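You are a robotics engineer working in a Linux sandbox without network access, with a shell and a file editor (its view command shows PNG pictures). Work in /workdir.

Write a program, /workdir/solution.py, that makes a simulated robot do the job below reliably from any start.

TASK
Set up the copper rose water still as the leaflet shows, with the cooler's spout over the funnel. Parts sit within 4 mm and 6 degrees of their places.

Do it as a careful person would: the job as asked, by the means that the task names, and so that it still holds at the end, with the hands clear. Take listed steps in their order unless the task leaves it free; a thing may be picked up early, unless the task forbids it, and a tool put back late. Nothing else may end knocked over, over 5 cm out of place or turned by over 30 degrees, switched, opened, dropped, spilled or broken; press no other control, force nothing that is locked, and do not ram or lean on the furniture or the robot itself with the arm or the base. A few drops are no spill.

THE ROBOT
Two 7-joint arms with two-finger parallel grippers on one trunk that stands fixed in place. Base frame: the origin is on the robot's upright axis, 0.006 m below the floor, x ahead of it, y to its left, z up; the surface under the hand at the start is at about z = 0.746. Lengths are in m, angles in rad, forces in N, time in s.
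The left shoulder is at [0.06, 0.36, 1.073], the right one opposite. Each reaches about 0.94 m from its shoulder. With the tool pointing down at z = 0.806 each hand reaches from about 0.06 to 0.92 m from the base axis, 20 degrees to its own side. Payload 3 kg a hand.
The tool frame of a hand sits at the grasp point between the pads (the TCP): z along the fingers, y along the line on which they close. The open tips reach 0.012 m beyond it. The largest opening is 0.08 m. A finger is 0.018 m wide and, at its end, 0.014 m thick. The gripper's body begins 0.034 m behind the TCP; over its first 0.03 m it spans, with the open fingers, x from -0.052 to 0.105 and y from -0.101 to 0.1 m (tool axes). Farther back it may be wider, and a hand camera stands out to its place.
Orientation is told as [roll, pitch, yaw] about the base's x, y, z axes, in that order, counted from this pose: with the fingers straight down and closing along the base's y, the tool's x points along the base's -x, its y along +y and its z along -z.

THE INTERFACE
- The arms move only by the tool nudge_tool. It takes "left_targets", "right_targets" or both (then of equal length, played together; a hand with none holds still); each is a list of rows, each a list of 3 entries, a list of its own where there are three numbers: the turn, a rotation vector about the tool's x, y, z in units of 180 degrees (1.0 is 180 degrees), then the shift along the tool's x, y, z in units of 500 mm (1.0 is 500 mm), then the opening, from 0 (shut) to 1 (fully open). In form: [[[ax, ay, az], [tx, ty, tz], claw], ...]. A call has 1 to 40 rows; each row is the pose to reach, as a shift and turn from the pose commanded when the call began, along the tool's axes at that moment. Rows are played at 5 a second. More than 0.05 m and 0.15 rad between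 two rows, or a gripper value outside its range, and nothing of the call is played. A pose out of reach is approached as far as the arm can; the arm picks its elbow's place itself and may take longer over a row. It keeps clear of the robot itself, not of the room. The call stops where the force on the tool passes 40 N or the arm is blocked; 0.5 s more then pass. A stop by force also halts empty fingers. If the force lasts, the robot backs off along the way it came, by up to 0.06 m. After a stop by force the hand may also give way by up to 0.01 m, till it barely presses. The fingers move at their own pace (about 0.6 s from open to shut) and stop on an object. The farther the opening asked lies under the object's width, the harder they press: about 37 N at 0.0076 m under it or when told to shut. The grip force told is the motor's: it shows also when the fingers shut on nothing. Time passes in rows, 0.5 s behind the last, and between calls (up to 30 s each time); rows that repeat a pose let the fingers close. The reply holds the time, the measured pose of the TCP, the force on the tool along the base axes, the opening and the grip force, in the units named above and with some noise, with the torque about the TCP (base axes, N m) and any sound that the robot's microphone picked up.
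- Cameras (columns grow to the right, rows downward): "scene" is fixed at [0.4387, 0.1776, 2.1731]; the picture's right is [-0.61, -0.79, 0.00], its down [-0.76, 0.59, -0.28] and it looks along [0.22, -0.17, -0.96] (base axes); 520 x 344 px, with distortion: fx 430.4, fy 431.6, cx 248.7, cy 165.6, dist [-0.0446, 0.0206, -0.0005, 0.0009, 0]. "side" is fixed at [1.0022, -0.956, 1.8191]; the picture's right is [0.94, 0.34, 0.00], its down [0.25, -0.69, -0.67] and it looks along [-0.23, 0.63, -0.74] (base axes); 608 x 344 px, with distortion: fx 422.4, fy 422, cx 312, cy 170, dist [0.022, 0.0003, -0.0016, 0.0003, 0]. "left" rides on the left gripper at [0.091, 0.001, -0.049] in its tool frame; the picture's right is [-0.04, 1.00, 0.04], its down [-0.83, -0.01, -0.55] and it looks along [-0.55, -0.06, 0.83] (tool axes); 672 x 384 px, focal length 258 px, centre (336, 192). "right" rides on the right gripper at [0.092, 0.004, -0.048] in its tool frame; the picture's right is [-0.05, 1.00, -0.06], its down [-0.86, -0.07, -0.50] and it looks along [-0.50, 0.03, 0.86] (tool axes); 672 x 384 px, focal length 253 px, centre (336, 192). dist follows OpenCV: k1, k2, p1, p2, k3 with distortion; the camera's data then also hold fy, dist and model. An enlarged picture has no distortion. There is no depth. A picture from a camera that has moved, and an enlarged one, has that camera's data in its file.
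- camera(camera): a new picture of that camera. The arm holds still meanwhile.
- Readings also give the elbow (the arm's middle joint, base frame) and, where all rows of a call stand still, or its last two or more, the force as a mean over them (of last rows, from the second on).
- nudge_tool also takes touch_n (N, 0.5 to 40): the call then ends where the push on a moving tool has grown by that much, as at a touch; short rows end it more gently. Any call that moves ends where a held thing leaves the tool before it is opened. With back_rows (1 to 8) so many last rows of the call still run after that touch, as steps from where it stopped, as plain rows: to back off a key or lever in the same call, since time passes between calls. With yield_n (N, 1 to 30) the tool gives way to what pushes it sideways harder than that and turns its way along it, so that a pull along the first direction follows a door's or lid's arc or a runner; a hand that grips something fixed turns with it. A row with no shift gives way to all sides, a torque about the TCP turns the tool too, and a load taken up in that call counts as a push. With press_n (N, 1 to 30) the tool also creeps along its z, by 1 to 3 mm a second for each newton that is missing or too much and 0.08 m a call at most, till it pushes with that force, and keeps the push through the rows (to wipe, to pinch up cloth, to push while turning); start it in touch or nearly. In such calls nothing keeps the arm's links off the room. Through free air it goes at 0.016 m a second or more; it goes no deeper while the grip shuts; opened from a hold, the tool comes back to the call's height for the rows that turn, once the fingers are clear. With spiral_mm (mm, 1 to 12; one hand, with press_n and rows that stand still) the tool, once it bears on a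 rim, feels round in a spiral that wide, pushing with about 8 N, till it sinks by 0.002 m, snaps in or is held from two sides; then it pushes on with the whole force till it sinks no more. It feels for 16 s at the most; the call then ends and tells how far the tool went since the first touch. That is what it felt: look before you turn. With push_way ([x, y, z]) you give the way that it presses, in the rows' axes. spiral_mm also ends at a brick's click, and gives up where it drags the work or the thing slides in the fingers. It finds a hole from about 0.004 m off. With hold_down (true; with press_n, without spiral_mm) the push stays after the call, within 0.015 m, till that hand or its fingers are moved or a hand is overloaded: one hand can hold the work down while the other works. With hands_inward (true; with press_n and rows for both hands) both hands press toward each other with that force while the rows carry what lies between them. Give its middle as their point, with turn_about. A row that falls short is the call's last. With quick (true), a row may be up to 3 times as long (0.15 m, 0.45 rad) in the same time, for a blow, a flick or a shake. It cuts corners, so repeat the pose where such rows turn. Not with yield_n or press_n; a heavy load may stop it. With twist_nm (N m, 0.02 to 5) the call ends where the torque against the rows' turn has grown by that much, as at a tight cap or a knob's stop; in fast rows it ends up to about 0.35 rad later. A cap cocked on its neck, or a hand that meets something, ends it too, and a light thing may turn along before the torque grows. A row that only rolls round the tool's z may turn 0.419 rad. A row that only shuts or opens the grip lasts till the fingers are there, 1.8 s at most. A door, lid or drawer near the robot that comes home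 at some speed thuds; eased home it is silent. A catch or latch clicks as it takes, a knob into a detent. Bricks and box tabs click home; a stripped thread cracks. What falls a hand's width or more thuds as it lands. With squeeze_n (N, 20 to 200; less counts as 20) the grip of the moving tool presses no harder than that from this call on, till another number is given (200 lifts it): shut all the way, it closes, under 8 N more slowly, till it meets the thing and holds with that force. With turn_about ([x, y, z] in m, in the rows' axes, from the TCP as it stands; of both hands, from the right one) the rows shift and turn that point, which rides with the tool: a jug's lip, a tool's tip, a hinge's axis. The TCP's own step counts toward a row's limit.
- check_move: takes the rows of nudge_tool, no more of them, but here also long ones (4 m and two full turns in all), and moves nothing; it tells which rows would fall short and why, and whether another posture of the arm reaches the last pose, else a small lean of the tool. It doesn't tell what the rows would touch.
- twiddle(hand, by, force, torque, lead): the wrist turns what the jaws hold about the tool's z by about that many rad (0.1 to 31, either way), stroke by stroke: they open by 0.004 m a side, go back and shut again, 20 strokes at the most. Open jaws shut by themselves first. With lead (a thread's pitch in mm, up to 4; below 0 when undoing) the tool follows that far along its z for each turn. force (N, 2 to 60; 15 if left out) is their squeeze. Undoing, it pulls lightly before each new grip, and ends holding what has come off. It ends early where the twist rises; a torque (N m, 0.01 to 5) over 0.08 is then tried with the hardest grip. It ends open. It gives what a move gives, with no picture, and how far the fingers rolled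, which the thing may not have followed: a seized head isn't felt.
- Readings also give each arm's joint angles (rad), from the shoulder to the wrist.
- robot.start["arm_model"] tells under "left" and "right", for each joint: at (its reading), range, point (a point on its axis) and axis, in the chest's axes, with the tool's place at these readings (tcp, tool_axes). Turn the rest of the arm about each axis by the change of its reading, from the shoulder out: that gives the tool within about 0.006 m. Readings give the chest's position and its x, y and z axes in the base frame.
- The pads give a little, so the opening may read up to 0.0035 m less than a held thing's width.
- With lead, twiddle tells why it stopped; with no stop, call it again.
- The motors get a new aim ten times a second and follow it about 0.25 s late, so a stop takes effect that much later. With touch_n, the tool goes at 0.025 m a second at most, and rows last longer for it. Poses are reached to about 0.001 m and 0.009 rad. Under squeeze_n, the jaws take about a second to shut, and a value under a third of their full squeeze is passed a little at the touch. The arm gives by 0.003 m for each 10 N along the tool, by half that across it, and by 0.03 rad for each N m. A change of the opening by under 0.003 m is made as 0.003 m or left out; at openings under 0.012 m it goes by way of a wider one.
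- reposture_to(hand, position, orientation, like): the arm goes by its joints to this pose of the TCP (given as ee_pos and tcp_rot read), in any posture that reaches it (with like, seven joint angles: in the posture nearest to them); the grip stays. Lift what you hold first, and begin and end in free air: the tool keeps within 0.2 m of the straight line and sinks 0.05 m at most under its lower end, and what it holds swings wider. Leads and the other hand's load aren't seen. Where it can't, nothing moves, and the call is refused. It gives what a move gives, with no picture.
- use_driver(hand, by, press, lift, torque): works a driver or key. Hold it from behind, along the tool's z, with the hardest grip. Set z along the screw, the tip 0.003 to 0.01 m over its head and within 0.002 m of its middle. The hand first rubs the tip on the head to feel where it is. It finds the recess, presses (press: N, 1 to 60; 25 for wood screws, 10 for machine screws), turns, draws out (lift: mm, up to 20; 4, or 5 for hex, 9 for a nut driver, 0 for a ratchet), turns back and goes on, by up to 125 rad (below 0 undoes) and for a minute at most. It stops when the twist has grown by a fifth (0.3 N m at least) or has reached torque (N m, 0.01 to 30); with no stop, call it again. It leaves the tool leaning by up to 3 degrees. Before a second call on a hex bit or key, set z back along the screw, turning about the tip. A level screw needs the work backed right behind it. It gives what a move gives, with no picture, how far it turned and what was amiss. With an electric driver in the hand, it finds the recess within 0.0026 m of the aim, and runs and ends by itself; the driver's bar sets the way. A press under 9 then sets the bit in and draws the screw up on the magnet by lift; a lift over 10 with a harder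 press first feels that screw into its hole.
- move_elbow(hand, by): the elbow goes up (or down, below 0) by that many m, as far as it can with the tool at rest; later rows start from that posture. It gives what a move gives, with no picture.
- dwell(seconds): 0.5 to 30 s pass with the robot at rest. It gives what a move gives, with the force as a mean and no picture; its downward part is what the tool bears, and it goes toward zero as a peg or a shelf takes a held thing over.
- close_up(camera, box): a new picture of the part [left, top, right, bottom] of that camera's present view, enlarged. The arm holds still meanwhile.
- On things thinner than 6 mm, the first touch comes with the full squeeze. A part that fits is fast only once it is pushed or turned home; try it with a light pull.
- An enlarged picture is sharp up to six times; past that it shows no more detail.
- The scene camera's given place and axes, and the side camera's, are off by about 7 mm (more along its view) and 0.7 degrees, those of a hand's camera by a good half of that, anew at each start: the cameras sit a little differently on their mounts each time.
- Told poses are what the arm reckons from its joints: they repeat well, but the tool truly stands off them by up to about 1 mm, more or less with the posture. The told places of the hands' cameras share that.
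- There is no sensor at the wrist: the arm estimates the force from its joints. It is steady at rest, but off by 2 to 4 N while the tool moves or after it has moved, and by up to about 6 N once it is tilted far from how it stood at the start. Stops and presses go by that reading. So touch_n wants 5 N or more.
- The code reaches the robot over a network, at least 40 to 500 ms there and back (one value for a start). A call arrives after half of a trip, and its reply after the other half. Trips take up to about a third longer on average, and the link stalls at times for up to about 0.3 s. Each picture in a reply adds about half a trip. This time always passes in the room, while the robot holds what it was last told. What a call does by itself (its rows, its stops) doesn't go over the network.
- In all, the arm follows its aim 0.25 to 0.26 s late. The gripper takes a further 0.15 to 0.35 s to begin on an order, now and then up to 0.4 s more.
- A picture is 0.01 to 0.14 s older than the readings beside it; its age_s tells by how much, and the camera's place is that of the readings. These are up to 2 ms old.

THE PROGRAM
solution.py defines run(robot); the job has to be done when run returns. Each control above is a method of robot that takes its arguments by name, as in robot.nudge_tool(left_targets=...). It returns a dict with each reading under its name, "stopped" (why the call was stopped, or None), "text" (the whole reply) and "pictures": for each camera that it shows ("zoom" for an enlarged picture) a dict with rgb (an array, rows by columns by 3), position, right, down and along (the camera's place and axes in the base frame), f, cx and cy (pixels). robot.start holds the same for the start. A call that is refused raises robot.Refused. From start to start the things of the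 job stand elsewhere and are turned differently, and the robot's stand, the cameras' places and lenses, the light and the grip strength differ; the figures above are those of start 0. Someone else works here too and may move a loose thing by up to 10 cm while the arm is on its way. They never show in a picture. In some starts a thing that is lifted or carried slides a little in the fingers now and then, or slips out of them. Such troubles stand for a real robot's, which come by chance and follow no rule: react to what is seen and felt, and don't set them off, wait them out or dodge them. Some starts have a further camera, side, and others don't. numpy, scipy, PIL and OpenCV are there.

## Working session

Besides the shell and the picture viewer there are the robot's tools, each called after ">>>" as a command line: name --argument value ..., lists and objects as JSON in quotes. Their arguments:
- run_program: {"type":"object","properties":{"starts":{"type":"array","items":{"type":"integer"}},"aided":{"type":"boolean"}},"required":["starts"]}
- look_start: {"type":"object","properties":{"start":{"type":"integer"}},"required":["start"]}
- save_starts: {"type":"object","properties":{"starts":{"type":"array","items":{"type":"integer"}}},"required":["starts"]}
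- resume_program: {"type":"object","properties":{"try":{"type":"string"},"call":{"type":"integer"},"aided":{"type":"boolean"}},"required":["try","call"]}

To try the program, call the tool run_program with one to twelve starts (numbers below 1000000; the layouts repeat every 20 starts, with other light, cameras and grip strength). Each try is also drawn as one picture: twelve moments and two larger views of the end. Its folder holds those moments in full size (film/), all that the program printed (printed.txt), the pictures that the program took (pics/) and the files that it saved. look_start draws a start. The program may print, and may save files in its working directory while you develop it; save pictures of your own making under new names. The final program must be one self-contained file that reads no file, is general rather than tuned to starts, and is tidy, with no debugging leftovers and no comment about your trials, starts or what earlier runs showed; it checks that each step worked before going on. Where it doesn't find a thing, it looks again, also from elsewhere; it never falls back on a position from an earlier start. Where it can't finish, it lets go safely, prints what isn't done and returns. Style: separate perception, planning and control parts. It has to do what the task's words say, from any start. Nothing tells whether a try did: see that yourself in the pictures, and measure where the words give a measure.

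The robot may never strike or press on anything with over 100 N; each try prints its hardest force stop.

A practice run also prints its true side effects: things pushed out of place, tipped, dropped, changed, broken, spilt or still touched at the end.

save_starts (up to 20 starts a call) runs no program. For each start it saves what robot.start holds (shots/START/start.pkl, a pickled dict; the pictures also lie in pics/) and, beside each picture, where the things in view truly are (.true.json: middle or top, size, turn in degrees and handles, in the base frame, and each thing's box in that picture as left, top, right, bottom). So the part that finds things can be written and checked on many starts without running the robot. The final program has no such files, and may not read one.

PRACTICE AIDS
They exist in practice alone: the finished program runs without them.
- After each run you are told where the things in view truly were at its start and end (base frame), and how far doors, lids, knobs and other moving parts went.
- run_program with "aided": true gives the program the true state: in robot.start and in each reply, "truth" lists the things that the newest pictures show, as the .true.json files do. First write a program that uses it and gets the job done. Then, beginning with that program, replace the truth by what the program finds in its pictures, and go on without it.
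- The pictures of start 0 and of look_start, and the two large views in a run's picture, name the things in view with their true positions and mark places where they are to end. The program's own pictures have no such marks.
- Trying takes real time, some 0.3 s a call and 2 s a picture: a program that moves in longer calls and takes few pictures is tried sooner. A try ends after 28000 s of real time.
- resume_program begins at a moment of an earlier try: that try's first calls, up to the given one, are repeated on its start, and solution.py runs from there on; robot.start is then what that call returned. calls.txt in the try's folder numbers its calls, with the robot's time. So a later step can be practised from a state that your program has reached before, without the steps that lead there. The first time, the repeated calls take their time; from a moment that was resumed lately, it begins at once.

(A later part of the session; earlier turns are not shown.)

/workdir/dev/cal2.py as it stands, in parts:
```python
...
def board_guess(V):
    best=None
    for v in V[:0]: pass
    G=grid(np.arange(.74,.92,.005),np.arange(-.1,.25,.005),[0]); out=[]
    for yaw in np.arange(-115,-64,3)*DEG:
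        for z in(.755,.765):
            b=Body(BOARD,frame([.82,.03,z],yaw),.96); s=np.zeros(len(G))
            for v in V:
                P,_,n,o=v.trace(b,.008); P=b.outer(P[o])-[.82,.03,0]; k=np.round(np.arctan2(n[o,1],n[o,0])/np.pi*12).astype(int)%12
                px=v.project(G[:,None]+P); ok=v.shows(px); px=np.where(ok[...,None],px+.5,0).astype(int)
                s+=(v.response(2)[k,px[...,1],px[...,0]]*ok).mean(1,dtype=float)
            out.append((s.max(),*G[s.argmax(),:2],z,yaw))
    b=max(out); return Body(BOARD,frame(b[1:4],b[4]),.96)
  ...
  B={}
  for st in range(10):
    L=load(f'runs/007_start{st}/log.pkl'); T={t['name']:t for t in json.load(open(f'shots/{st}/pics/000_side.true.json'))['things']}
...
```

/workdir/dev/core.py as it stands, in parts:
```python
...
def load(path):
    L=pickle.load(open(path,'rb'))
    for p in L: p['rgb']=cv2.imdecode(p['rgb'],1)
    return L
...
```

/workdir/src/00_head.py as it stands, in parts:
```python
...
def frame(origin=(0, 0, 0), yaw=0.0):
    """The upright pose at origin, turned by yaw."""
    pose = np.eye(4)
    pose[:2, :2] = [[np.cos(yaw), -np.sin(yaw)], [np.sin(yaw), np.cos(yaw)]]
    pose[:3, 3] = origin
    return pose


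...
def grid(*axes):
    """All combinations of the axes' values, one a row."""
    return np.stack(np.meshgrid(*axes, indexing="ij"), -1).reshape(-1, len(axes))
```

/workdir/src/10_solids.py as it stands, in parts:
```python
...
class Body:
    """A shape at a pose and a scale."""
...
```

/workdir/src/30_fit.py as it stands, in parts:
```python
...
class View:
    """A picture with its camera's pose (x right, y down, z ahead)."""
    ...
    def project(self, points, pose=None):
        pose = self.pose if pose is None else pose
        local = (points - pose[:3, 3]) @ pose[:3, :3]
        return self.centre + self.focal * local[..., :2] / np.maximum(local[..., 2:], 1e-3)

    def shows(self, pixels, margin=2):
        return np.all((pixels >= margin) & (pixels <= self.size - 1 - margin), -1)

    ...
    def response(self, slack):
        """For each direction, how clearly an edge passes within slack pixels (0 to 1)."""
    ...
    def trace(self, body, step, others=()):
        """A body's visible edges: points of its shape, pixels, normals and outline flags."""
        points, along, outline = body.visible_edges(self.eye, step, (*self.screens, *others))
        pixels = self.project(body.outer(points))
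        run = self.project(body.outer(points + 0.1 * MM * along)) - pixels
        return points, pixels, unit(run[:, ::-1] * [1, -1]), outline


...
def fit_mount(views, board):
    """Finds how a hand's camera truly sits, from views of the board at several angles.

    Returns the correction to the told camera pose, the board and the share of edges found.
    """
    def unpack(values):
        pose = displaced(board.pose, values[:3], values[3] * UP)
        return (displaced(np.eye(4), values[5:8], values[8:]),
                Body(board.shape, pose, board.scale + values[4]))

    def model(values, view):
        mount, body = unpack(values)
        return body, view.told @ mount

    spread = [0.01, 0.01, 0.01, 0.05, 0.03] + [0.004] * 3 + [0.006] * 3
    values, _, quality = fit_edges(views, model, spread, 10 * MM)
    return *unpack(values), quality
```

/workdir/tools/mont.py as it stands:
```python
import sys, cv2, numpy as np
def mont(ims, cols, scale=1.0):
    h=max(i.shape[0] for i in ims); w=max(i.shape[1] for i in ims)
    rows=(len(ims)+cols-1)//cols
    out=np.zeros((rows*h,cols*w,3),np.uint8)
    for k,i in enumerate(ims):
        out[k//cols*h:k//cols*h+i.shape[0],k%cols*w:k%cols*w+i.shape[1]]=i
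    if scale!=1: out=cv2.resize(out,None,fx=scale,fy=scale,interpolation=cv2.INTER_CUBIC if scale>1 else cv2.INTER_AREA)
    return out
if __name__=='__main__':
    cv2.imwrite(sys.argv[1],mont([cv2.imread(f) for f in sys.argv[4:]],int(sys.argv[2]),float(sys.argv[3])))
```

>>> run_program --starts '[10,11,12,13,14,15,16,17,18,19]' --aided true

```text
start 10: the program ran to its end; ended at 55 s after 40 calls; force stops 0; side effects: none; picture: runs/008_start10/film.png
truly, at the start (base frame, m): spirit burner middle [0.691, 0.407, 0.76], turned -110.0 degrees; tripod leg middle [0.901, -0.324, 0.79], turned 102.0 degrees; tripod leg middle [0.894, -0.281, 0.79], turned 98.0 degrees; tripod leg middle [0.887, -0.237, 0.79], turned -141.0 degrees; tripod ring middle [0.771, 0.278, 0.745], turned -95.0 degrees; copper boiler middle [0.852, 0.42, 0.775], turned -51.0 degrees; sieve plate middle [0.601, 0.082, 0.775], turned -56.0 degrees; copper column middle [0.673, 0.184, 0.771], turned -51.0 degrees; petal sieve middle [0.614, 0.369, 0.767], turned -74.0 degrees; copper dome middle [0.616, -0.04, 0.772], turned -137.0 degrees; wooden pillar middle [0.637, -0.386, 0.808], turned 78.0 degrees; blue phial middle [0.746, -0.447, 0.771], turned -90.0 degrees; small funnel middle [0.652, -0.319, 0.769], turned -150.0 degrees; copper cooler middle [0.637, -0.134, 0.777], turned -93.0 degrees; cooling coil middle [0.797, -0.27, 0.782], turned -43.0 degrees; swan neck pipe middle [0.578, 0.234, 0.793], turned -99.0 degrees
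truly, at the end (base frame, m): spirit burner middle [0.691, 0.407, 0.76], turned -110.0 degrees; tripod leg middle [0.901, -0.324, 0.79], turned 102.0 degrees; tripod leg middle [0.894, -0.281, 0.79], turned 98.0 degrees; tripod leg middle [0.887, -0.237, 0.79], turned -141.0 degrees; tripod ring middle [0.771, 0.278, 0.745], turned -95.0 degrees; copper boiler middle [0.852, 0.42, 0.775], turned -51.0 degrees; sieve plate middle [0.601, 0.082, 0.775], turned -56.0 degrees; copper column middle [0.673, 0.184, 0.771], turned -51.0 degrees; petal sieve middle [0.614, 0.369, 0.767], turned -74.0 degrees; copper dome middle [0.616, -0.04, 0.772], turned -137.0 degrees; wooden pillar middle [0.637, -0.386, 0.808], turned 78.0 degrees; blue phial middle [0.746, -0.447, 0.771], turned -90.0 degrees; small funnel middle [0.652, -0.319, 0.769], turned -150.0 degrees; copper cooler middle [0.637, -0.134, 0.777], turned -93.0 degrees; cooling coil middle [0.797, -0.27, 0.782], turned -43.0 degrees; swan neck pipe middle [0.578, 0.234, 0.793], turned -99.0 degrees

start 11: the program ran to its end; ended at 60 s after 40 calls; force stops 0; side effects: none; picture: runs/008_start11/film.png
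truly, at the start (base frame, m): spirit burner middle [0.682, 0.372, 0.75], turned -99.0 degrees; tripod leg middle [0.615, 0.188, 0.779], turned 167.0 degrees; tripod leg middle [0.625, 0.147, 0.779], turned -34.0 degrees; tripod leg middle [0.636, 0.105, 0.779], turned 130.0 degrees; tripod ring middle [0.887, 0.114, 0.736], turned -74.0 degrees; copper boiler middle [0.663, 0.013, 0.765], turned -90.0 degrees; sieve plate middle [0.74, 0.102, 0.765], turned -95.0 degrees; copper column middle [0.924, 0.261, 0.761], turned -122.0 degrees; petal sieve middle [0.638, -0.235, 0.757], turned -94.0 degrees; copper dome middle [0.731, 0.194, 0.762], turned -97.0 degrees; wooden pillar middle [0.6, -0.495, 0.797], turned 156.0 degrees; blue phial middle [0.74, -0.55, 0.761], turned -97.0 degrees; small funnel middle [0.588, -0.43, 0.759], turned -13.0 degrees; copper cooler middle [0.711, -0.328, 0.767], turned -131.0 degrees; cooling coil middle [0.758, -0.442, 0.771], turned -129.0 degrees; swan neck pipe middle [0.846, -0.487, 0.782], turned 82.0 degrees
truly, at the end (base frame, m): spirit burner middle [0.682, 0.372, 0.75], turned -99.0 degrees; tripod leg middle [0.615, 0.188, 0.779], turned 167.0 degrees; tripod leg middle [0.625, 0.147, 0.779], turned -34.0 degrees; tripod leg middle [0.636, 0.105, 0.779], turned 130.0 degrees; tripod ring middle [0.887, 0.114, 0.736], turned -74.0 degrees; copper boiler middle [0.663, 0.013, 0.765], turned -90.0 degrees; sieve plate middle [0.74, 0.102, 0.765], turned -95.0 degrees; copper column middle [0.924, 0.261, 0.761], turned -122.0 degrees; petal sieve middle [0.638, -0.235, 0.757], turned -94.0 degrees; copper dome middle [0.731, 0.194, 0.762], turned -97.0 degrees; wooden pillar middle [0.6, -0.495, 0.797], turned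 156.0 degrees; blue phial middle [0.74, -0.55, 0.761], turned -97.0 degrees; small funnel middle [0.588, -0.43, 0.759], turned -13.0 degrees; copper cooler middle [0.711, -0.328, 0.767], turned -131.0 degrees; cooling coil middle [0.758, -0.442, 0.771], turned -129.0 degrees; swan neck pipe middle [0.846, -0.487, 0.782], turned 82.0 degrees

start 12: the program ran to its end; ended at 55 s after 40 calls; force stops 0; side effects: none; picture: runs/008_start12/film.png
truly, at the start (base frame, m): spirit burner middle [0.715, 0.211, 0.751], turned -101.0 degrees; tripod leg middle [0.637, 0.223, 0.781], turned -39.0 degrees; tripod leg middle [0.625, 0.181, 0.781], turned -20.0 degrees; tripod leg middle [0.613, 0.139, 0.781], turned 94.0 degrees; tripod ring middle [0.846, 0.22, 0.736], turned -68.0 degrees; copper boiler middle [0.887, 0.361, 0.766], turned -93.0 degrees; sieve plate middle [0.604, 0.344, 0.766], turned -80.0 degrees; copper column middle [0.583, -0.075, 0.761], turned -97.0 degrees; petal sieve middle [0.738, 0.39, 0.758], turned -114.0 degrees; copper dome middle [0.623, 0.021, 0.762], turned -94.0 degrees; wooden pillar middle [0.668, -0.36, 0.798], turned -46.0 degrees; blue phial middle [0.722, -0.418, 0.761], turned -63.0 degrees; small funnel middle [0.638, -0.299, 0.759], turned -33.0 degrees; copper cooler middle [0.724, -0.302, 0.768], turned -85.0 degrees; cooling coil middle [0.672, -0.481, 0.773], turned -85.0 degrees; swan neck pipe middle [0.827, -0.389, 0.784], turned 87.0 degrees
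truly, at the end (base frame, m): spirit burner middle [0.715, 0.211, 0.751], turned -101.0 degrees; tripod leg middle [0.637, 0.223, 0.781], turned -39.0 degrees; tripod leg middle [0.625, 0.181, 0.781], turned -20.0 degrees; tripod leg middle [0.613, 0.139, 0.781], turned 94.0 degrees; tripod ring middle [0.846, 0.22, 0.736], turned -68.0 degrees; copper boiler middle [0.887, 0.361, 0.766], turned -93.0 degrees; sieve plate middle [0.604, 0.344, 0.766], turned -80.0 degrees; copper column middle [0.583, -0.075, 0.761], turned -97.0 degrees; petal sieve middle [0.738, 0.39, 0.758], turned -114.0 degrees; copper dome middle [0.623, 0.021, 0.762], turned -94.0 degrees; wooden pillar middle [0.668, -0.36, 0.798], turned -46.0 degrees; blue phial middle [0.722, -0.418, 0.761], turned -63.0 degrees; small funnel middle [0.638, -0.299, 0.759], turned -33.0 degrees; copper cooler middle [0.724, -0.302, 0.768], turned -85.0 degrees; cooling coil middle [0.672, -0.481, 0.773], turned -85.0 degrees; swan neck pipe middle [0.827, -0.389, 0.784], turned 87.0 degrees

start 13: the program ran to its end; ended at 55 s after 40 calls; force stops 0; side effects: none; picture: runs/008_start13/film.png
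truly, at the start (base frame, m): spirit burner middle [0.673, 0.081, 0.765], turned -96.0 degrees; tripod leg middle [0.766, -0.396, 0.795], turned -91.0 degrees; tripod leg middle [0.749, -0.355, 0.795], turned -109.0 degrees; tripod leg middle [0.731, -0.314, 0.795], turned 115.0 degrees; tripod ring middle [0.846, 0.156, 0.75], turned -91.0 degrees; copper boiler middle [0.854, 0.287, 0.78], turned -97.0 degrees; sieve plate middle [0.612, 0.003, 0.78], turned -91.0 degrees; copper column middle [0.733, -0.539, 0.775], turned -108.0 degrees; petal sieve middle [0.709, 0.22, 0.772], turned -74.0 degrees; copper dome middle [0.61, 0.266, 0.776], turned -94.0 degrees; wooden pillar middle [0.91, -0.405, 0.813], turned -10.0 degrees; blue phial middle [0.618, -0.078, 0.775], turned -110.0 degrees; small funnel middle [0.881, -0.467, 0.773], turned -9.0 degrees; copper cooler middle [0.618, 0.127, 0.782], turned 60.0 degrees; cooling coil middle [0.646, -0.42, 0.787], turned -78.0 degrees; swan neck pipe middle [0.589, -0.247, 0.798], turned -86.0 degrees
truly, at the end (base frame, m): spirit burner middle [0.673, 0.081, 0.765], turned -96.0 degrees; tripod leg middle [0.766, -0.396, 0.795], turned -91.0 degrees; tripod leg middle [0.749, -0.355, 0.795], turned -109.0 degrees; tripod leg middle [0.731, -0.314, 0.795], turned 115.0 degrees; tripod ring middle [0.846, 0.156, 0.75], turned -91.0 degrees; copper boiler middle [0.854, 0.287, 0.78], turned -97.0 degrees; sieve plate middle [0.612, 0.003, 0.78], turned -91.0 degrees; copper column middle [0.733, -0.539, 0.775], turned -108.0 degrees; petal sieve middle [0.709, 0.22, 0.772], turned -74.0 degrees; copper dome middle [0.61, 0.266, 0.776], turned -94.0 degrees; wooden pillar middle [0.91, -0.405, 0.813], turned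 -10.0 degrees; blue phial middle [0.618, -0.078, 0.775], turned -110.0 degrees; small funnel middle [0.881, -0.467, 0.773], turned -9.0 degrees; copper cooler middle [0.618, 0.127, 0.782], turned 60.0 degrees; cooling coil middle [0.646, -0.42, 0.787], turned -78.0 degrees; swan neck pipe middle [0.589, -0.247, 0.798], turned -86.0 degrees

start 14: the program ran to its end; ended at 63 s after 40 calls; force stops 0; side effects: none; picture: runs/008_start14/film.png
truly, at the start (base frame, m): spirit burner middle [0.648, 0.23, 0.768], turned -55.0 degrees; tripod leg middle [0.67, 0.129, 0.798], turned -97.0 degrees; tripod leg middle [0.644, 0.093, 0.798], turned 78.0 degrees; tripod leg middle [0.618, 0.057, 0.798], turned -114.0 degrees; tripod ring middle [0.886, 0.102, 0.753], turned -106.0 degrees; copper boiler middle [0.889, 0.218, 0.784], turned -123.0 degrees; sieve plate middle [0.633, -0.026, 0.784], turned -93.0 degrees; copper column middle [0.773, 0.079, 0.779], turned -89.0 degrees; petal sieve middle [0.621, -0.167, 0.775], turned -114.0 degrees; copper dome middle [0.621, -0.473, 0.78], turned -102.0 degrees; wooden pillar middle [0.649, -0.377, 0.816], turned -32.0 degrees; blue phial middle [0.703, -0.503, 0.779], turned -81.0 degrees; small funnel middle [0.626, -0.312, 0.777], turned 38.0 degrees; copper cooler middle [0.726, -0.404, 0.785], turned -119.0 degrees; cooling coil middle [0.729, 0.191, 0.79], turned -122.0 degrees; swan neck pipe middle [0.834, -0.522, 0.801], turned 67.0 degrees
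truly, at the end (base frame, m): spirit burner middle [0.648, 0.23, 0.768], turned -55.0 degrees; tripod leg middle [0.67, 0.129, 0.798], turned -97.0 degrees; tripod leg middle [0.644, 0.093, 0.798], turned 78.0 degrees; tripod leg middle [0.618, 0.057, 0.798], turned -114.0 degrees; tripod ring middle [0.886, 0.102, 0.753], turned -106.0 degrees; copper boiler middle [0.889, 0.218, 0.784], turned -123.0 degrees; sieve plate middle [0.633, -0.026, 0.784], turned -93.0 degrees; copper column middle [0.773, 0.079, 0.779], turned -89.0 degrees; petal sieve middle [0.621, -0.167, 0.775], turned -114.0 degrees; copper dome middle [0.621, -0.473, 0.78], turned -102.0 degrees; wooden pillar middle [0.649, -0.377, 0.816], turned -32.0 degrees; blue phial middle [0.703, -0.503, 0.779], turned -81.0 degrees; small funnel middle [0.626, -0.312, 0.777], turned 38.0 degrees; copper cooler middle [0.726, -0.404, 0.785], turned -119.0 degrees; cooling coil middle [0.729, 0.191, 0.79], turned -122.0 degrees; swan neck pipe middle [0.834, -0.522, 0.801], turned 67.0 degrees

start 15: the program ran to its end; ended at 54 s after 40 calls; force stops 0; side effects: none; picture: runs/008_start15/film.png
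truly, at the start (base frame, m): spirit burner middle [0.722, 0.231, 0.758], turned -62.0 degrees; tripod leg middle [0.61, 0.212, 0.787], turned 105.0 degrees; tripod leg middle [0.62, 0.171, 0.787], turned 117.0 degrees; tripod leg middle [0.63, 0.13, 0.787], turned -124.0 degrees; tripod ring middle [0.924, 0.166, 0.744], turned -68.0 degrees; copper boiler middle [0.853, 0.316, 0.773], turned -105.0 degrees; sieve plate middle [0.72, -0.385, 0.773], turned -92.0 degrees; copper column middle [0.767, 0.322, 0.768], turned -65.0 degrees; petal sieve middle [0.678, -0.097, 0.764], turned -114.0 degrees; copper dome middle [0.632, 0.358, 0.769], turned -97.0 degrees; wooden pillar middle [0.656, -0.2, 0.803], turned -97.0 degrees; blue phial middle [0.64, 0.078, 0.768], turned -109.0 degrees; small funnel middle [0.668, -0.264, 0.766], turned 71.0 degrees; copper cooler middle [0.787, -0.267, 0.774], turned -94.0 degrees; cooling coil middle [0.822, -0.473, 0.779], turned -104.0 degrees; swan neck pipe middle [0.899, -0.319, 0.789], turned -70.0 degrees
truly, at the end (base frame, m): spirit burner middle [0.722, 0.231, 0.758], turned -62.0 degrees; tripod leg middle [0.61, 0.212, 0.787], turned 105.0 degrees; tripod leg middle [0.62, 0.171, 0.787], turned 117.0 degrees; tripod leg middle [0.63, 0.13, 0.787], turned -124.0 degrees; tripod ring middle [0.924, 0.166, 0.744], turned -68.0 degrees; copper boiler middle [0.853, 0.316, 0.773], turned -105.0 degrees; sieve plate middle [0.72, -0.385, 0.773], turned -92.0 degrees; copper column middle [0.767, 0.322, 0.768], turned -65.0 degrees; petal sieve middle [0.678, -0.097, 0.764], turned -114.0 degrees; copper dome middle [0.632, 0.358, 0.769], turned -97.0 degrees; wooden pillar middle [0.656, -0.2, 0.803], turned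 -97.0 degrees; blue phial middle [0.64, 0.078, 0.768], turned -109.0 degrees; small funnel middle [0.668, -0.264, 0.766], turned 71.0 degrees; copper cooler middle [0.787, -0.267, 0.774], turned -94.0 degrees; cooling coil middle [0.822, -0.473, 0.779], turned -104.0 degrees; swan neck pipe middle [0.899, -0.319, 0.789], turned -70.0 degrees

start 16: the program ran to its end; ended at 65 s after 40 calls; force stops 0; side effects: none; picture: runs/008_start16/film.png
truly, at the start (base frame, m): spirit burner middle [0.689, -0.093, 0.764], turned -100.0 degrees; tripod leg middle [0.596, 0.281, 0.793], turned 25.0 degrees; tripod leg middle [0.604, 0.24, 0.793], turned 63.0 degrees; tripod leg middle [0.613, 0.199, 0.793], turned -146.0 degrees; tripod ring middle [0.845, 0.285, 0.75], turned -98.0 degrees; copper boiler middle [0.905, 0.431, 0.779], turned -58.0 degrees; sieve plate middle [0.611, 0.109, 0.779], turned -66.0 degrees; copper column middle [0.697, 0.376, 0.774], turned -69.0 degrees; petal sieve middle [0.839, -0.421, 0.77], turned -116.0 degrees; copper dome middle [0.622, 0.385, 0.775], turned -124.0 degrees; wooden pillar middle [0.652, -0.152, 0.81], turned -150.0 degrees; blue phial middle [0.696, 0.225, 0.774], turned -94.0 degrees; small funnel middle [0.696, -0.2, 0.772], turned -174.0 degrees; copper cooler middle [0.8, -0.212, 0.78], turned -74.0 degrees; cooling coil middle [0.81, -0.304, 0.785], turned -66.0 degrees; swan neck pipe middle [0.925, -0.311, 0.796], turned -103.0 degrees
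truly, at the end (base frame, m): spirit burner middle [0.689, -0.093, 0.764], turned -100.0 degrees; tripod leg middle [0.596, 0.281, 0.793], turned 25.0 degrees; tripod leg middle [0.604, 0.24, 0.793], turned 63.0 degrees; tripod leg middle [0.613, 0.199, 0.793], turned -146.0 degrees; tripod ring middle [0.845, 0.285, 0.75], turned -98.0 degrees; copper boiler middle [0.905, 0.431, 0.779], turned -58.0 degrees; sieve plate middle [0.611, 0.109, 0.779], turned -66.0 degrees; copper column middle [0.697, 0.376, 0.774], turned -69.0 degrees; petal sieve middle [0.839, -0.421, 0.77], turned -116.0 degrees; copper dome middle [0.622, 0.385, 0.775], turned -124.0 degrees; wooden pillar middle [0.652, -0.152, 0.81], turned -150.0 degrees; blue phial middle [0.696, 0.225, 0.774], turned -94.0 degrees; small funnel middle [0.696, -0.2, 0.772], turned -174.0 degrees; copper cooler middle [0.8, -0.212, 0.78], turned -74.0 degrees; cooling coil middle [0.81, -0.304, 0.785], turned -66.0 degrees; swan neck pipe middle [0.925, -0.311, 0.796], turned -103.0 degrees

start 17: the program ran to its end; ended at 62 s after 40 calls; force stops 0; side effects: none; picture: runs/008_start17/film.png
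truly, at the start (base frame, m): spirit burner middle [0.718, 0.211, 0.762], turned -72.0 degrees; tripod leg middle [0.62, 0.295, 0.792], turned -90.0 degrees; tripod leg middle [0.604, 0.255, 0.792], turned -121.0 degrees; tripod leg middle [0.588, 0.215, 0.792], turned -53.0 degrees; tripod ring middle [0.839, 0.266, 0.748], turned -109.0 degrees; copper boiler middle [0.903, 0.41, 0.777], turned -67.0 degrees; sieve plate middle [0.64, 0.131, 0.777], turned -83.0 degrees; copper column middle [0.697, 0.404, 0.773], turned -113.0 degrees; petal sieve middle [0.681, 0.021, 0.769], turned -100.0 degrees; copper dome middle [0.589, 0.431, 0.774], turned -96.0 degrees; wooden pillar middle [0.658, -0.24, 0.809], turned 24.0 degrees; blue phial middle [0.747, -0.293, 0.773], turned -91.0 degrees; small funnel middle [0.645, -0.305, 0.771], turned 97.0 degrees; copper cooler middle [0.653, -0.1, 0.779], turned -98.0 degrees; cooling coil middle [0.776, -0.243, 0.784], turned -61.0 degrees; swan neck pipe middle [0.894, -0.279, 0.795], turned -69.0 degrees
truly, at the end (base frame, m): spirit burner middle [0.718, 0.211, 0.762], turned -72.0 degrees; tripod leg middle [0.62, 0.295, 0.792], turned -90.0 degrees; tripod leg middle [0.604, 0.255, 0.792], turned -121.0 degrees; tripod leg middle [0.588, 0.215, 0.792], turned -53.0 degrees; tripod ring middle [0.839, 0.266, 0.748], turned -109.0 degrees; copper boiler middle [0.903, 0.41, 0.777], turned -67.0 degrees; sieve plate middle [0.64, 0.131, 0.777], turned -83.0 degrees; copper column middle [0.697, 0.404, 0.773], turned -113.0 degrees; petal sieve middle [0.681, 0.021, 0.769], turned -100.0 degrees; copper dome middle [0.589, 0.431, 0.774], turned -96.0 degrees; wooden pillar middle [0.658, -0.24, 0.809], turned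 24.0 degrees; blue phial middle [0.747, -0.293, 0.773], turned -91.0 degrees; small funnel middle [0.645, -0.305, 0.771], turned 97.0 degrees; copper cooler middle [0.653, -0.1, 0.779], turned -98.0 degrees; cooling coil middle [0.776, -0.243, 0.784], turned -61.0 degrees; swan neck pipe middle [0.894, -0.279, 0.795], turned -69.0 degrees

start 18: the program ran to its end; ended at 70 s after 40 calls; force stops 0; side effects: none; picture: runs/008_start18/film.png
truly, at the start (base frame, m): spirit burner middle [0.617, 0.378, 0.769], turned -131.0 degrees; tripod leg middle [0.626, 0.28, 0.798], turned -176.0 degrees; tripod leg middle [0.633, 0.238, 0.798], turned 19.0 degrees; tripod leg middle [0.641, 0.196, 0.798], turned 118.0 degrees; tripod ring middle [0.887, 0.214, 0.754], turned -99.0 degrees; copper boiler middle [0.743, 0.315, 0.784], turned -135.0 degrees; sieve plate middle [0.68, 0.063, 0.784], turned -77.0 degrees; copper column middle [0.857, 0.385, 0.779], turned -69.0 degrees; petal sieve middle [0.65, -0.106, 0.775], turned -74.0 degrees; copper dome middle [0.727, 0.154, 0.78], turned -89.0 degrees; wooden pillar middle [0.64, -0.318, 0.815], turned -17.0 degrees; blue phial middle [0.678, -0.488, 0.779], turned -72.0 degrees; small funnel middle [0.638, -0.251, 0.777], turned -18.0 degrees; copper cooler middle [0.724, -0.316, 0.785], turned -82.0 degrees; cooling coil middle [0.769, -0.384, 0.79], turned -84.0 degrees; swan neck pipe middle [0.848, -0.407, 0.801], turned 78.0 degrees
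truly, at the end (base frame, m): spirit burner middle [0.617, 0.378, 0.769], turned -131.0 degrees; tripod leg middle [0.626, 0.28, 0.798], turned -176.0 degrees; tripod leg middle [0.633, 0.238, 0.798], turned 19.0 degrees; tripod leg middle [0.641, 0.196, 0.798], turned 118.0 degrees; tripod ring middle [0.887, 0.214, 0.754], turned -99.0 degrees; copper boiler middle [0.743, 0.315, 0.784], turned -135.0 degrees; sieve plate middle [0.68, 0.063, 0.784], turned -77.0 degrees; copper column middle [0.857, 0.385, 0.779], turned -69.0 degrees; petal sieve middle [0.65, -0.106, 0.775], turned -74.0 degrees; copper dome middle [0.727, 0.154, 0.78], turned -89.0 degrees; wooden pillar middle [0.64, -0.318, 0.815], turned -17.0 degrees; blue phial middle [0.678, -0.488, 0.779], turned -72.0 degrees; small funnel middle [0.638, -0.251, 0.777], turned -18.0 degrees; copper cooler middle [0.724, -0.316, 0.785], turned -82.0 degrees; cooling coil middle [0.769, -0.384, 0.79], turned -84.0 degrees; swan neck pipe middle [0.848, -0.407, 0.801], turned 78.0 degrees

start 19: the program ran to its end; ended at 59 s after 40 calls; force stops 0; side effects: none; picture: runs/008_start19/film.png
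truly, at the start (base frame, m): spirit burner middle [0.682, 0.221, 0.753], turned -90.0 degrees; tripod leg middle [0.606, 0.291, 0.783], turned 35.0 degrees; tripod leg middle [0.603, 0.249, 0.783], turned 24.0 degrees; tripod leg middle [0.601, 0.206, 0.783], turned 134.0 degrees; tripod ring middle [0.827, 0.239, 0.739], turned -114.0 degrees; copper boiler middle [0.822, 0.367, 0.768], turned -77.0 degrees; sieve plate middle [0.659, 0.11, 0.768], turned -95.0 degrees; copper column middle [0.693, 0.339, 0.764], turned -125.0 degrees; petal sieve middle [0.594, -0.07, 0.76], turned -75.0 degrees; copper dome middle [0.725, 0.431, 0.765], turned -97.0 degrees; wooden pillar middle [0.612, -0.423, 0.8], turned 129.0 degrees; blue phial middle [0.751, -0.428, 0.764], turned -102.0 degrees; small funnel middle [0.611, -0.357, 0.762], turned -72.0 degrees; copper cooler middle [0.621, -0.177, 0.77], turned -91.0 degrees; cooling coil middle [0.757, -0.256, 0.775], turned -108.0 degrees; swan neck pipe middle [0.881, -0.353, 0.785], turned 119.0 degrees
truly, at the end (base frame, m): spirit burner middle [0.682, 0.221, 0.753], turned -90.0 degrees; tripod leg middle [0.606, 0.291, 0.783], turned 35.0 degrees; tripod leg middle [0.603, 0.249, 0.783], turned 24.0 degrees; tripod leg middle [0.601, 0.206, 0.783], turned 134.0 degrees; tripod ring middle [0.827, 0.239, 0.739], turned -114.0 degrees; copper boiler middle [0.822, 0.367, 0.768], turned -77.0 degrees; sieve plate middle [0.659, 0.11, 0.768], turned -95.0 degrees; copper column middle [0.693, 0.339, 0.764], turned -125.0 degrees; petal sieve middle [0.594, -0.07, 0.76], turned -75.0 degrees; copper dome middle [0.725, 0.431, 0.765], turned -97.0 degrees; wooden pillar middle [0.612, -0.423, 0.8], turned 129.0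 degrees; blue phial middle [0.751, -0.428, 0.764], turned -102.0 degrees; small funnel middle [0.611, -0.357, 0.762], turned -72.0 degrees; copper cooler middle [0.621, -0.177, 0.77], turned -91.0 degrees; cooling coil middle [0.757, -0.256, 0.775], turned -108.0 degrees; swan neck pipe middle [0.881, -0.353, 0.785], turned 119.0 degrees
```

```bash
cd /workdir && cat >> dev/core.py <<'E'
def survey_log(st): return load(f'/workdir/runs/{"007" if st<10 else "008"}_start{st}/log.pkl')
E
sed -i 's/for st in range(10):/for st in range(20):/; s#L=load(f.runs/007_start{st}/log.pkl.)#L=survey_log(st)#; s/np.arange(.74,.92,.005)/np.arange(.70,.92,.005)/' dev/cal2.py && sed -i 's/+ \[0.004\] \* 3 + \[0.006\] \* 3/+ [0.003, 0.003, 0.007] + [0.007] * 3/' src/30_fit.py && time python3 dev/cal2.py | cut -c1-170 | grep -v "^   r" ; cat > /tmp/v.py <<'E'
import sys; sys.path.insert(0,'dev')
from core import *
ims=[]
for st in range(12,20):
    L=survey_log(st); p=[p for p in L if p['tag']=='leaflet'][0]
    ims.append(p['rgb'][:,100:600,::-1])
cv2.imwrite('/tmp/m.png',mont(ims,4))
E
python3 /tmp/v.py
```

```text
0 true scale 0.956 table 0.746
   l [ 0.08 -0.03  1.15] [-4.03 -0.77  3.76] [805.11  -1.04 745.04] -85.79 0.9586 0.91 [ 0.9 -0.   0.4] [0.2 0.2 0.4 0.6 0.6 0.8]
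1 true scale 1.0 table 0.744
   l [ 2.2  -0.18 -2.03] [ 2.92 -1.09 -1.43] [825.66 -62.1  743.16] -107.09 0.995 0.93 [ 0.   1.2 -0.1] [0.1 0.3 0.2 0.8 1.8 0.5]
2 true scale 0.964 table 0.744
   l [-0.64  0.3  -6.72] [-1.1  -1.06  1.73] [825.83 -46.17 742.62] -96.65 0.9621 0.91 [-1.   2.5 -0.9] [0.1 0.1 0.1 0.8 1.1 0.8]
3 true scale 0.927 table 0.734
   l [-4.35 -1.22  1.15] [ 1.29  1.08 -0.48] [824.99   6.3  735.02] -104.03 0.9265 0.91 [-1.2 -1.1 -0.5] [0.1 0.3 0.2 0.7 0.8 0.5]
4 true scale 0.971 table 0.739
   l [-1.5  -1.03  1.54] [-13.33  -2.15  -2.98] [836.13 -48.26 739.56] -97.22 0.9727 0.93 [ 0.3 -2.   0.3] [0.1 0.2 0.3 0.4 0.6 0.3]
5 true scale 0.949 table 0.731
   l [ 0.48 -0.42  1.76] [-2.85 -1.91  5.96] [799.02  -2.22 730.84] -90.9 0.946 0.9 [-1.6  1.7 -0.7] [0.2 0.3 0.3 0.9 1.7 0.6]
6 true scale 0.978 table 0.735
   l [ 3.59  0.44 13.46] [ 0.07 -3.54 -0.4 ] [795.61  -4.13 734.78] -83.96 0.9764 0.94 [-0.2  0.   0.1] [0.1 0.2 0.2 0.6 1.1 0.4]
7 true scale 0.985 table 0.741
   l [ 2.23 -1.44  1.02] [ 0.79 -4.23  7.92] [816.46 139.89 742.78] -83.18 0.9846 0.92 [0.9 1.2 0.1] [0.2 0.1 0.2 0.6 0.9 0.3]
8 true scale 0.927 table 0.744
   l [ 3.66 -1.34  2.93] [-0.67 -8.42  6.41] [756.91 -49.51 743.28] -75.63 0.9245 0.88 [ 0.3 -0.6  0.3] [0.1 0.5 0.4 0.5 1.2 0.5]
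9 true scale 0.971 table 0.743
   l [-2.17  1.07  6.92] [ 3.03  4.3  -3.37] [803.31 -56.44 743.01] -104.72 0.9658 0.92 [-0.5  0.9 -0.4] [0.1 0.4 0.2 0.7 2.1 0.4]
10 true scale 0.978 table 0.74
   l [3.92 0.27 2.27] [-1.14  2.92  0.36] [755.01  29.89 740.8 ] -80.86 0.9776 0.92 [-1.   0.4 -0.2] [0.1 0.1 0.2 0.6 1.5 0.4]
11 true scale 0.949 table 0.731
   l [ 1.12  1.   -3.96] [ 2.93 -9.12  3.75] [847.39 -53.29 730.61] -119.1 0.9443 0.9 [-0.8  1.1 -0.9] [0.2 0.4 0.3 1.7 0.6 0.7]
12 true scale 0.978 table 0.731
   l [-1.99  0.91  9.97] [ 1.37 -0.56  1.36] [805.22  23.18 731.73] -87.53 0.9742 0.87 [ 0.1 -0.5 -0. ] [0.2 0.4 0.4 0.8 1.1 0.5]
13 true scale 0.985 table 0.745
   l [ 1.95  0.1  -2.46] [-2.67  0.29  5.81] [777.89 -10.71 744.18] -107.68 0.9832 0.92 [-0.2  2.6 -0.6] [0.1 0.3 0.1 0.5 1.5 0.6]
14 true scale 0.978 table 0.748
   l [ 1.65 -0.01  5.13] [ 1.83 -1.32 -3.4 ] [840.66 -99.82 746.11] -120.78 0.9769 0.88 [ 1.2  2.9 -0.4] [0.3 0.8 0.5 1.7 1.5 0.2]
15 true scale 0.934 table 0.739
   l [-1.25  1.29 -1.72] [ 0.78  2.1  -0.45] [797.72  30.31 739.77] -65.22 0.9263 0.33 [ 0.5  1.6 -0.1] [0.1 0.4 0.5 0.9 1.2 1.2]
16 true scale 0.934 table 0.745
   l [-3.9   2.31 -5.68] [ 4.81  7.25 -3.72] [843.34  99.34 746.07] -83.29 0.9342 0.52 [-1.6  4.3 -0.8] [1.2 1.5 2.4 0.7 6.  1.8]
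17 true scale 0.949 table 0.743
   l [ 2.03  7.64 -6.85] [ 2.71 -2.95  5.1 ] [828.69 120.21 754.9 ] -91.53 0.9485 0.76 [-0.1  2.1 -0.1] [0.3 0.6 0.6 2.2 3.2 0.3]
18 true scale 0.949 table 0.75
   l [ 1.83  1.98 -2.65] [  3.11  -1.39 -15.45] [852.34  17.95 754.31] -104.16 0.953 0.55 [ 1.3 -4.3  1.2] [0.6 0.6 1.  1.2 1.5 2. ]
19 true scale 0.949 table 0.734
   l [-0.23 -5.84  0.82] [-4.35 -2.31  2.47] [830.72  13.25 732.97] -88.86 0.9441 0.9 [-0.6  1.4 -0.4] [0.1 0.1 0.2 0.9 1.1 0.5]
real	1m30.203s
user	1m25.351s
sys	0m5.012s
```

View /tmp/m.png

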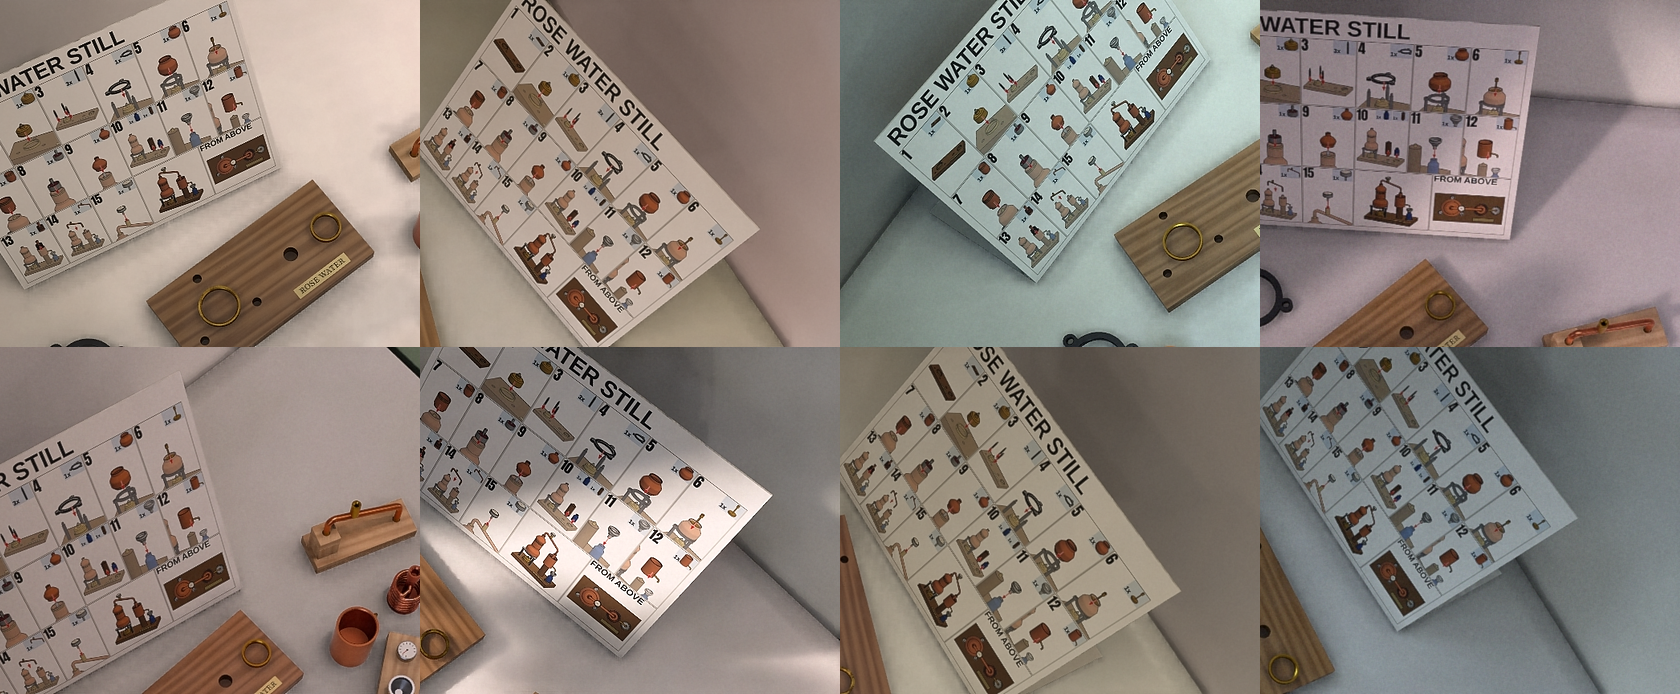

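```bash
cd /workdir && cat > /tmp/v.py <<'E'
import sys,time; sys.path.insert(0,'dev')
from core import *
def ramp(v,a,b): return np.clip((v-a)/(b-a),0,1)
def classes(v,z):
    T=np.log(v.smooth-25)@View.TONES
    px=v.project(grid(np.arange(.58,.93,.01),np.arange(-.58,.5,.01),[z])); px=px[v.shows(px)].astype(int)
    T=T-np.median(T[px[:,1],px[:,0]],0)
    L,a,b=np.moveaxis(T,2,0); sat=np.hypot(a,b); hue=np.degrees(np.arctan2(b,a))
    warm=ramp(sat,.15,.3)*ramp(abs(hue-50),65,50)
    dark=ramp(L,-.35,-.6)*ramp(sat,.45,.3)
    busy=v.response(4).max(0).astype(np.float32)
    return np.stack([ramp(busy,.3,.7),dark,warm],2)
ims=[]
for st in (1,6,12,14,15,17,18,19):
    L=survey_log(st); F=[p for p in L if p['tag']=='full']
    v=View(F[10 if st%2 else 4]); ims+=[v.rgb[...,::-1],(classes(v,.74)*255).astype(np.uint8)]
cv2.imwrite('/tmp/m.png',mont(ims,4,.75))
for n in 'BOARD BOILER LEG RING COIL PIPE COOLER'.split():
    b=Body(globals()[n],frame([.7,0,.74])); v.trace(b,.004); t=time.time()
    for i in range(10): p=v.trace(b,.005)
    print(n,len(p[0]),(time.time()-t)*100,'ms')
E
python3 /tmp/v.py
```

```text
BOARD 550 1.5442609786987305 ms
BOILER 191 1.4842748641967773 ms
LEG 66 0.6258010864257812 ms
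RING 329 1.9933700561523438 ms
COIL 174 1.2958765029907227 ms
PIPE 115 1.8969297409057617 ms
COOLER 167 1.0054349899291992 ms
```

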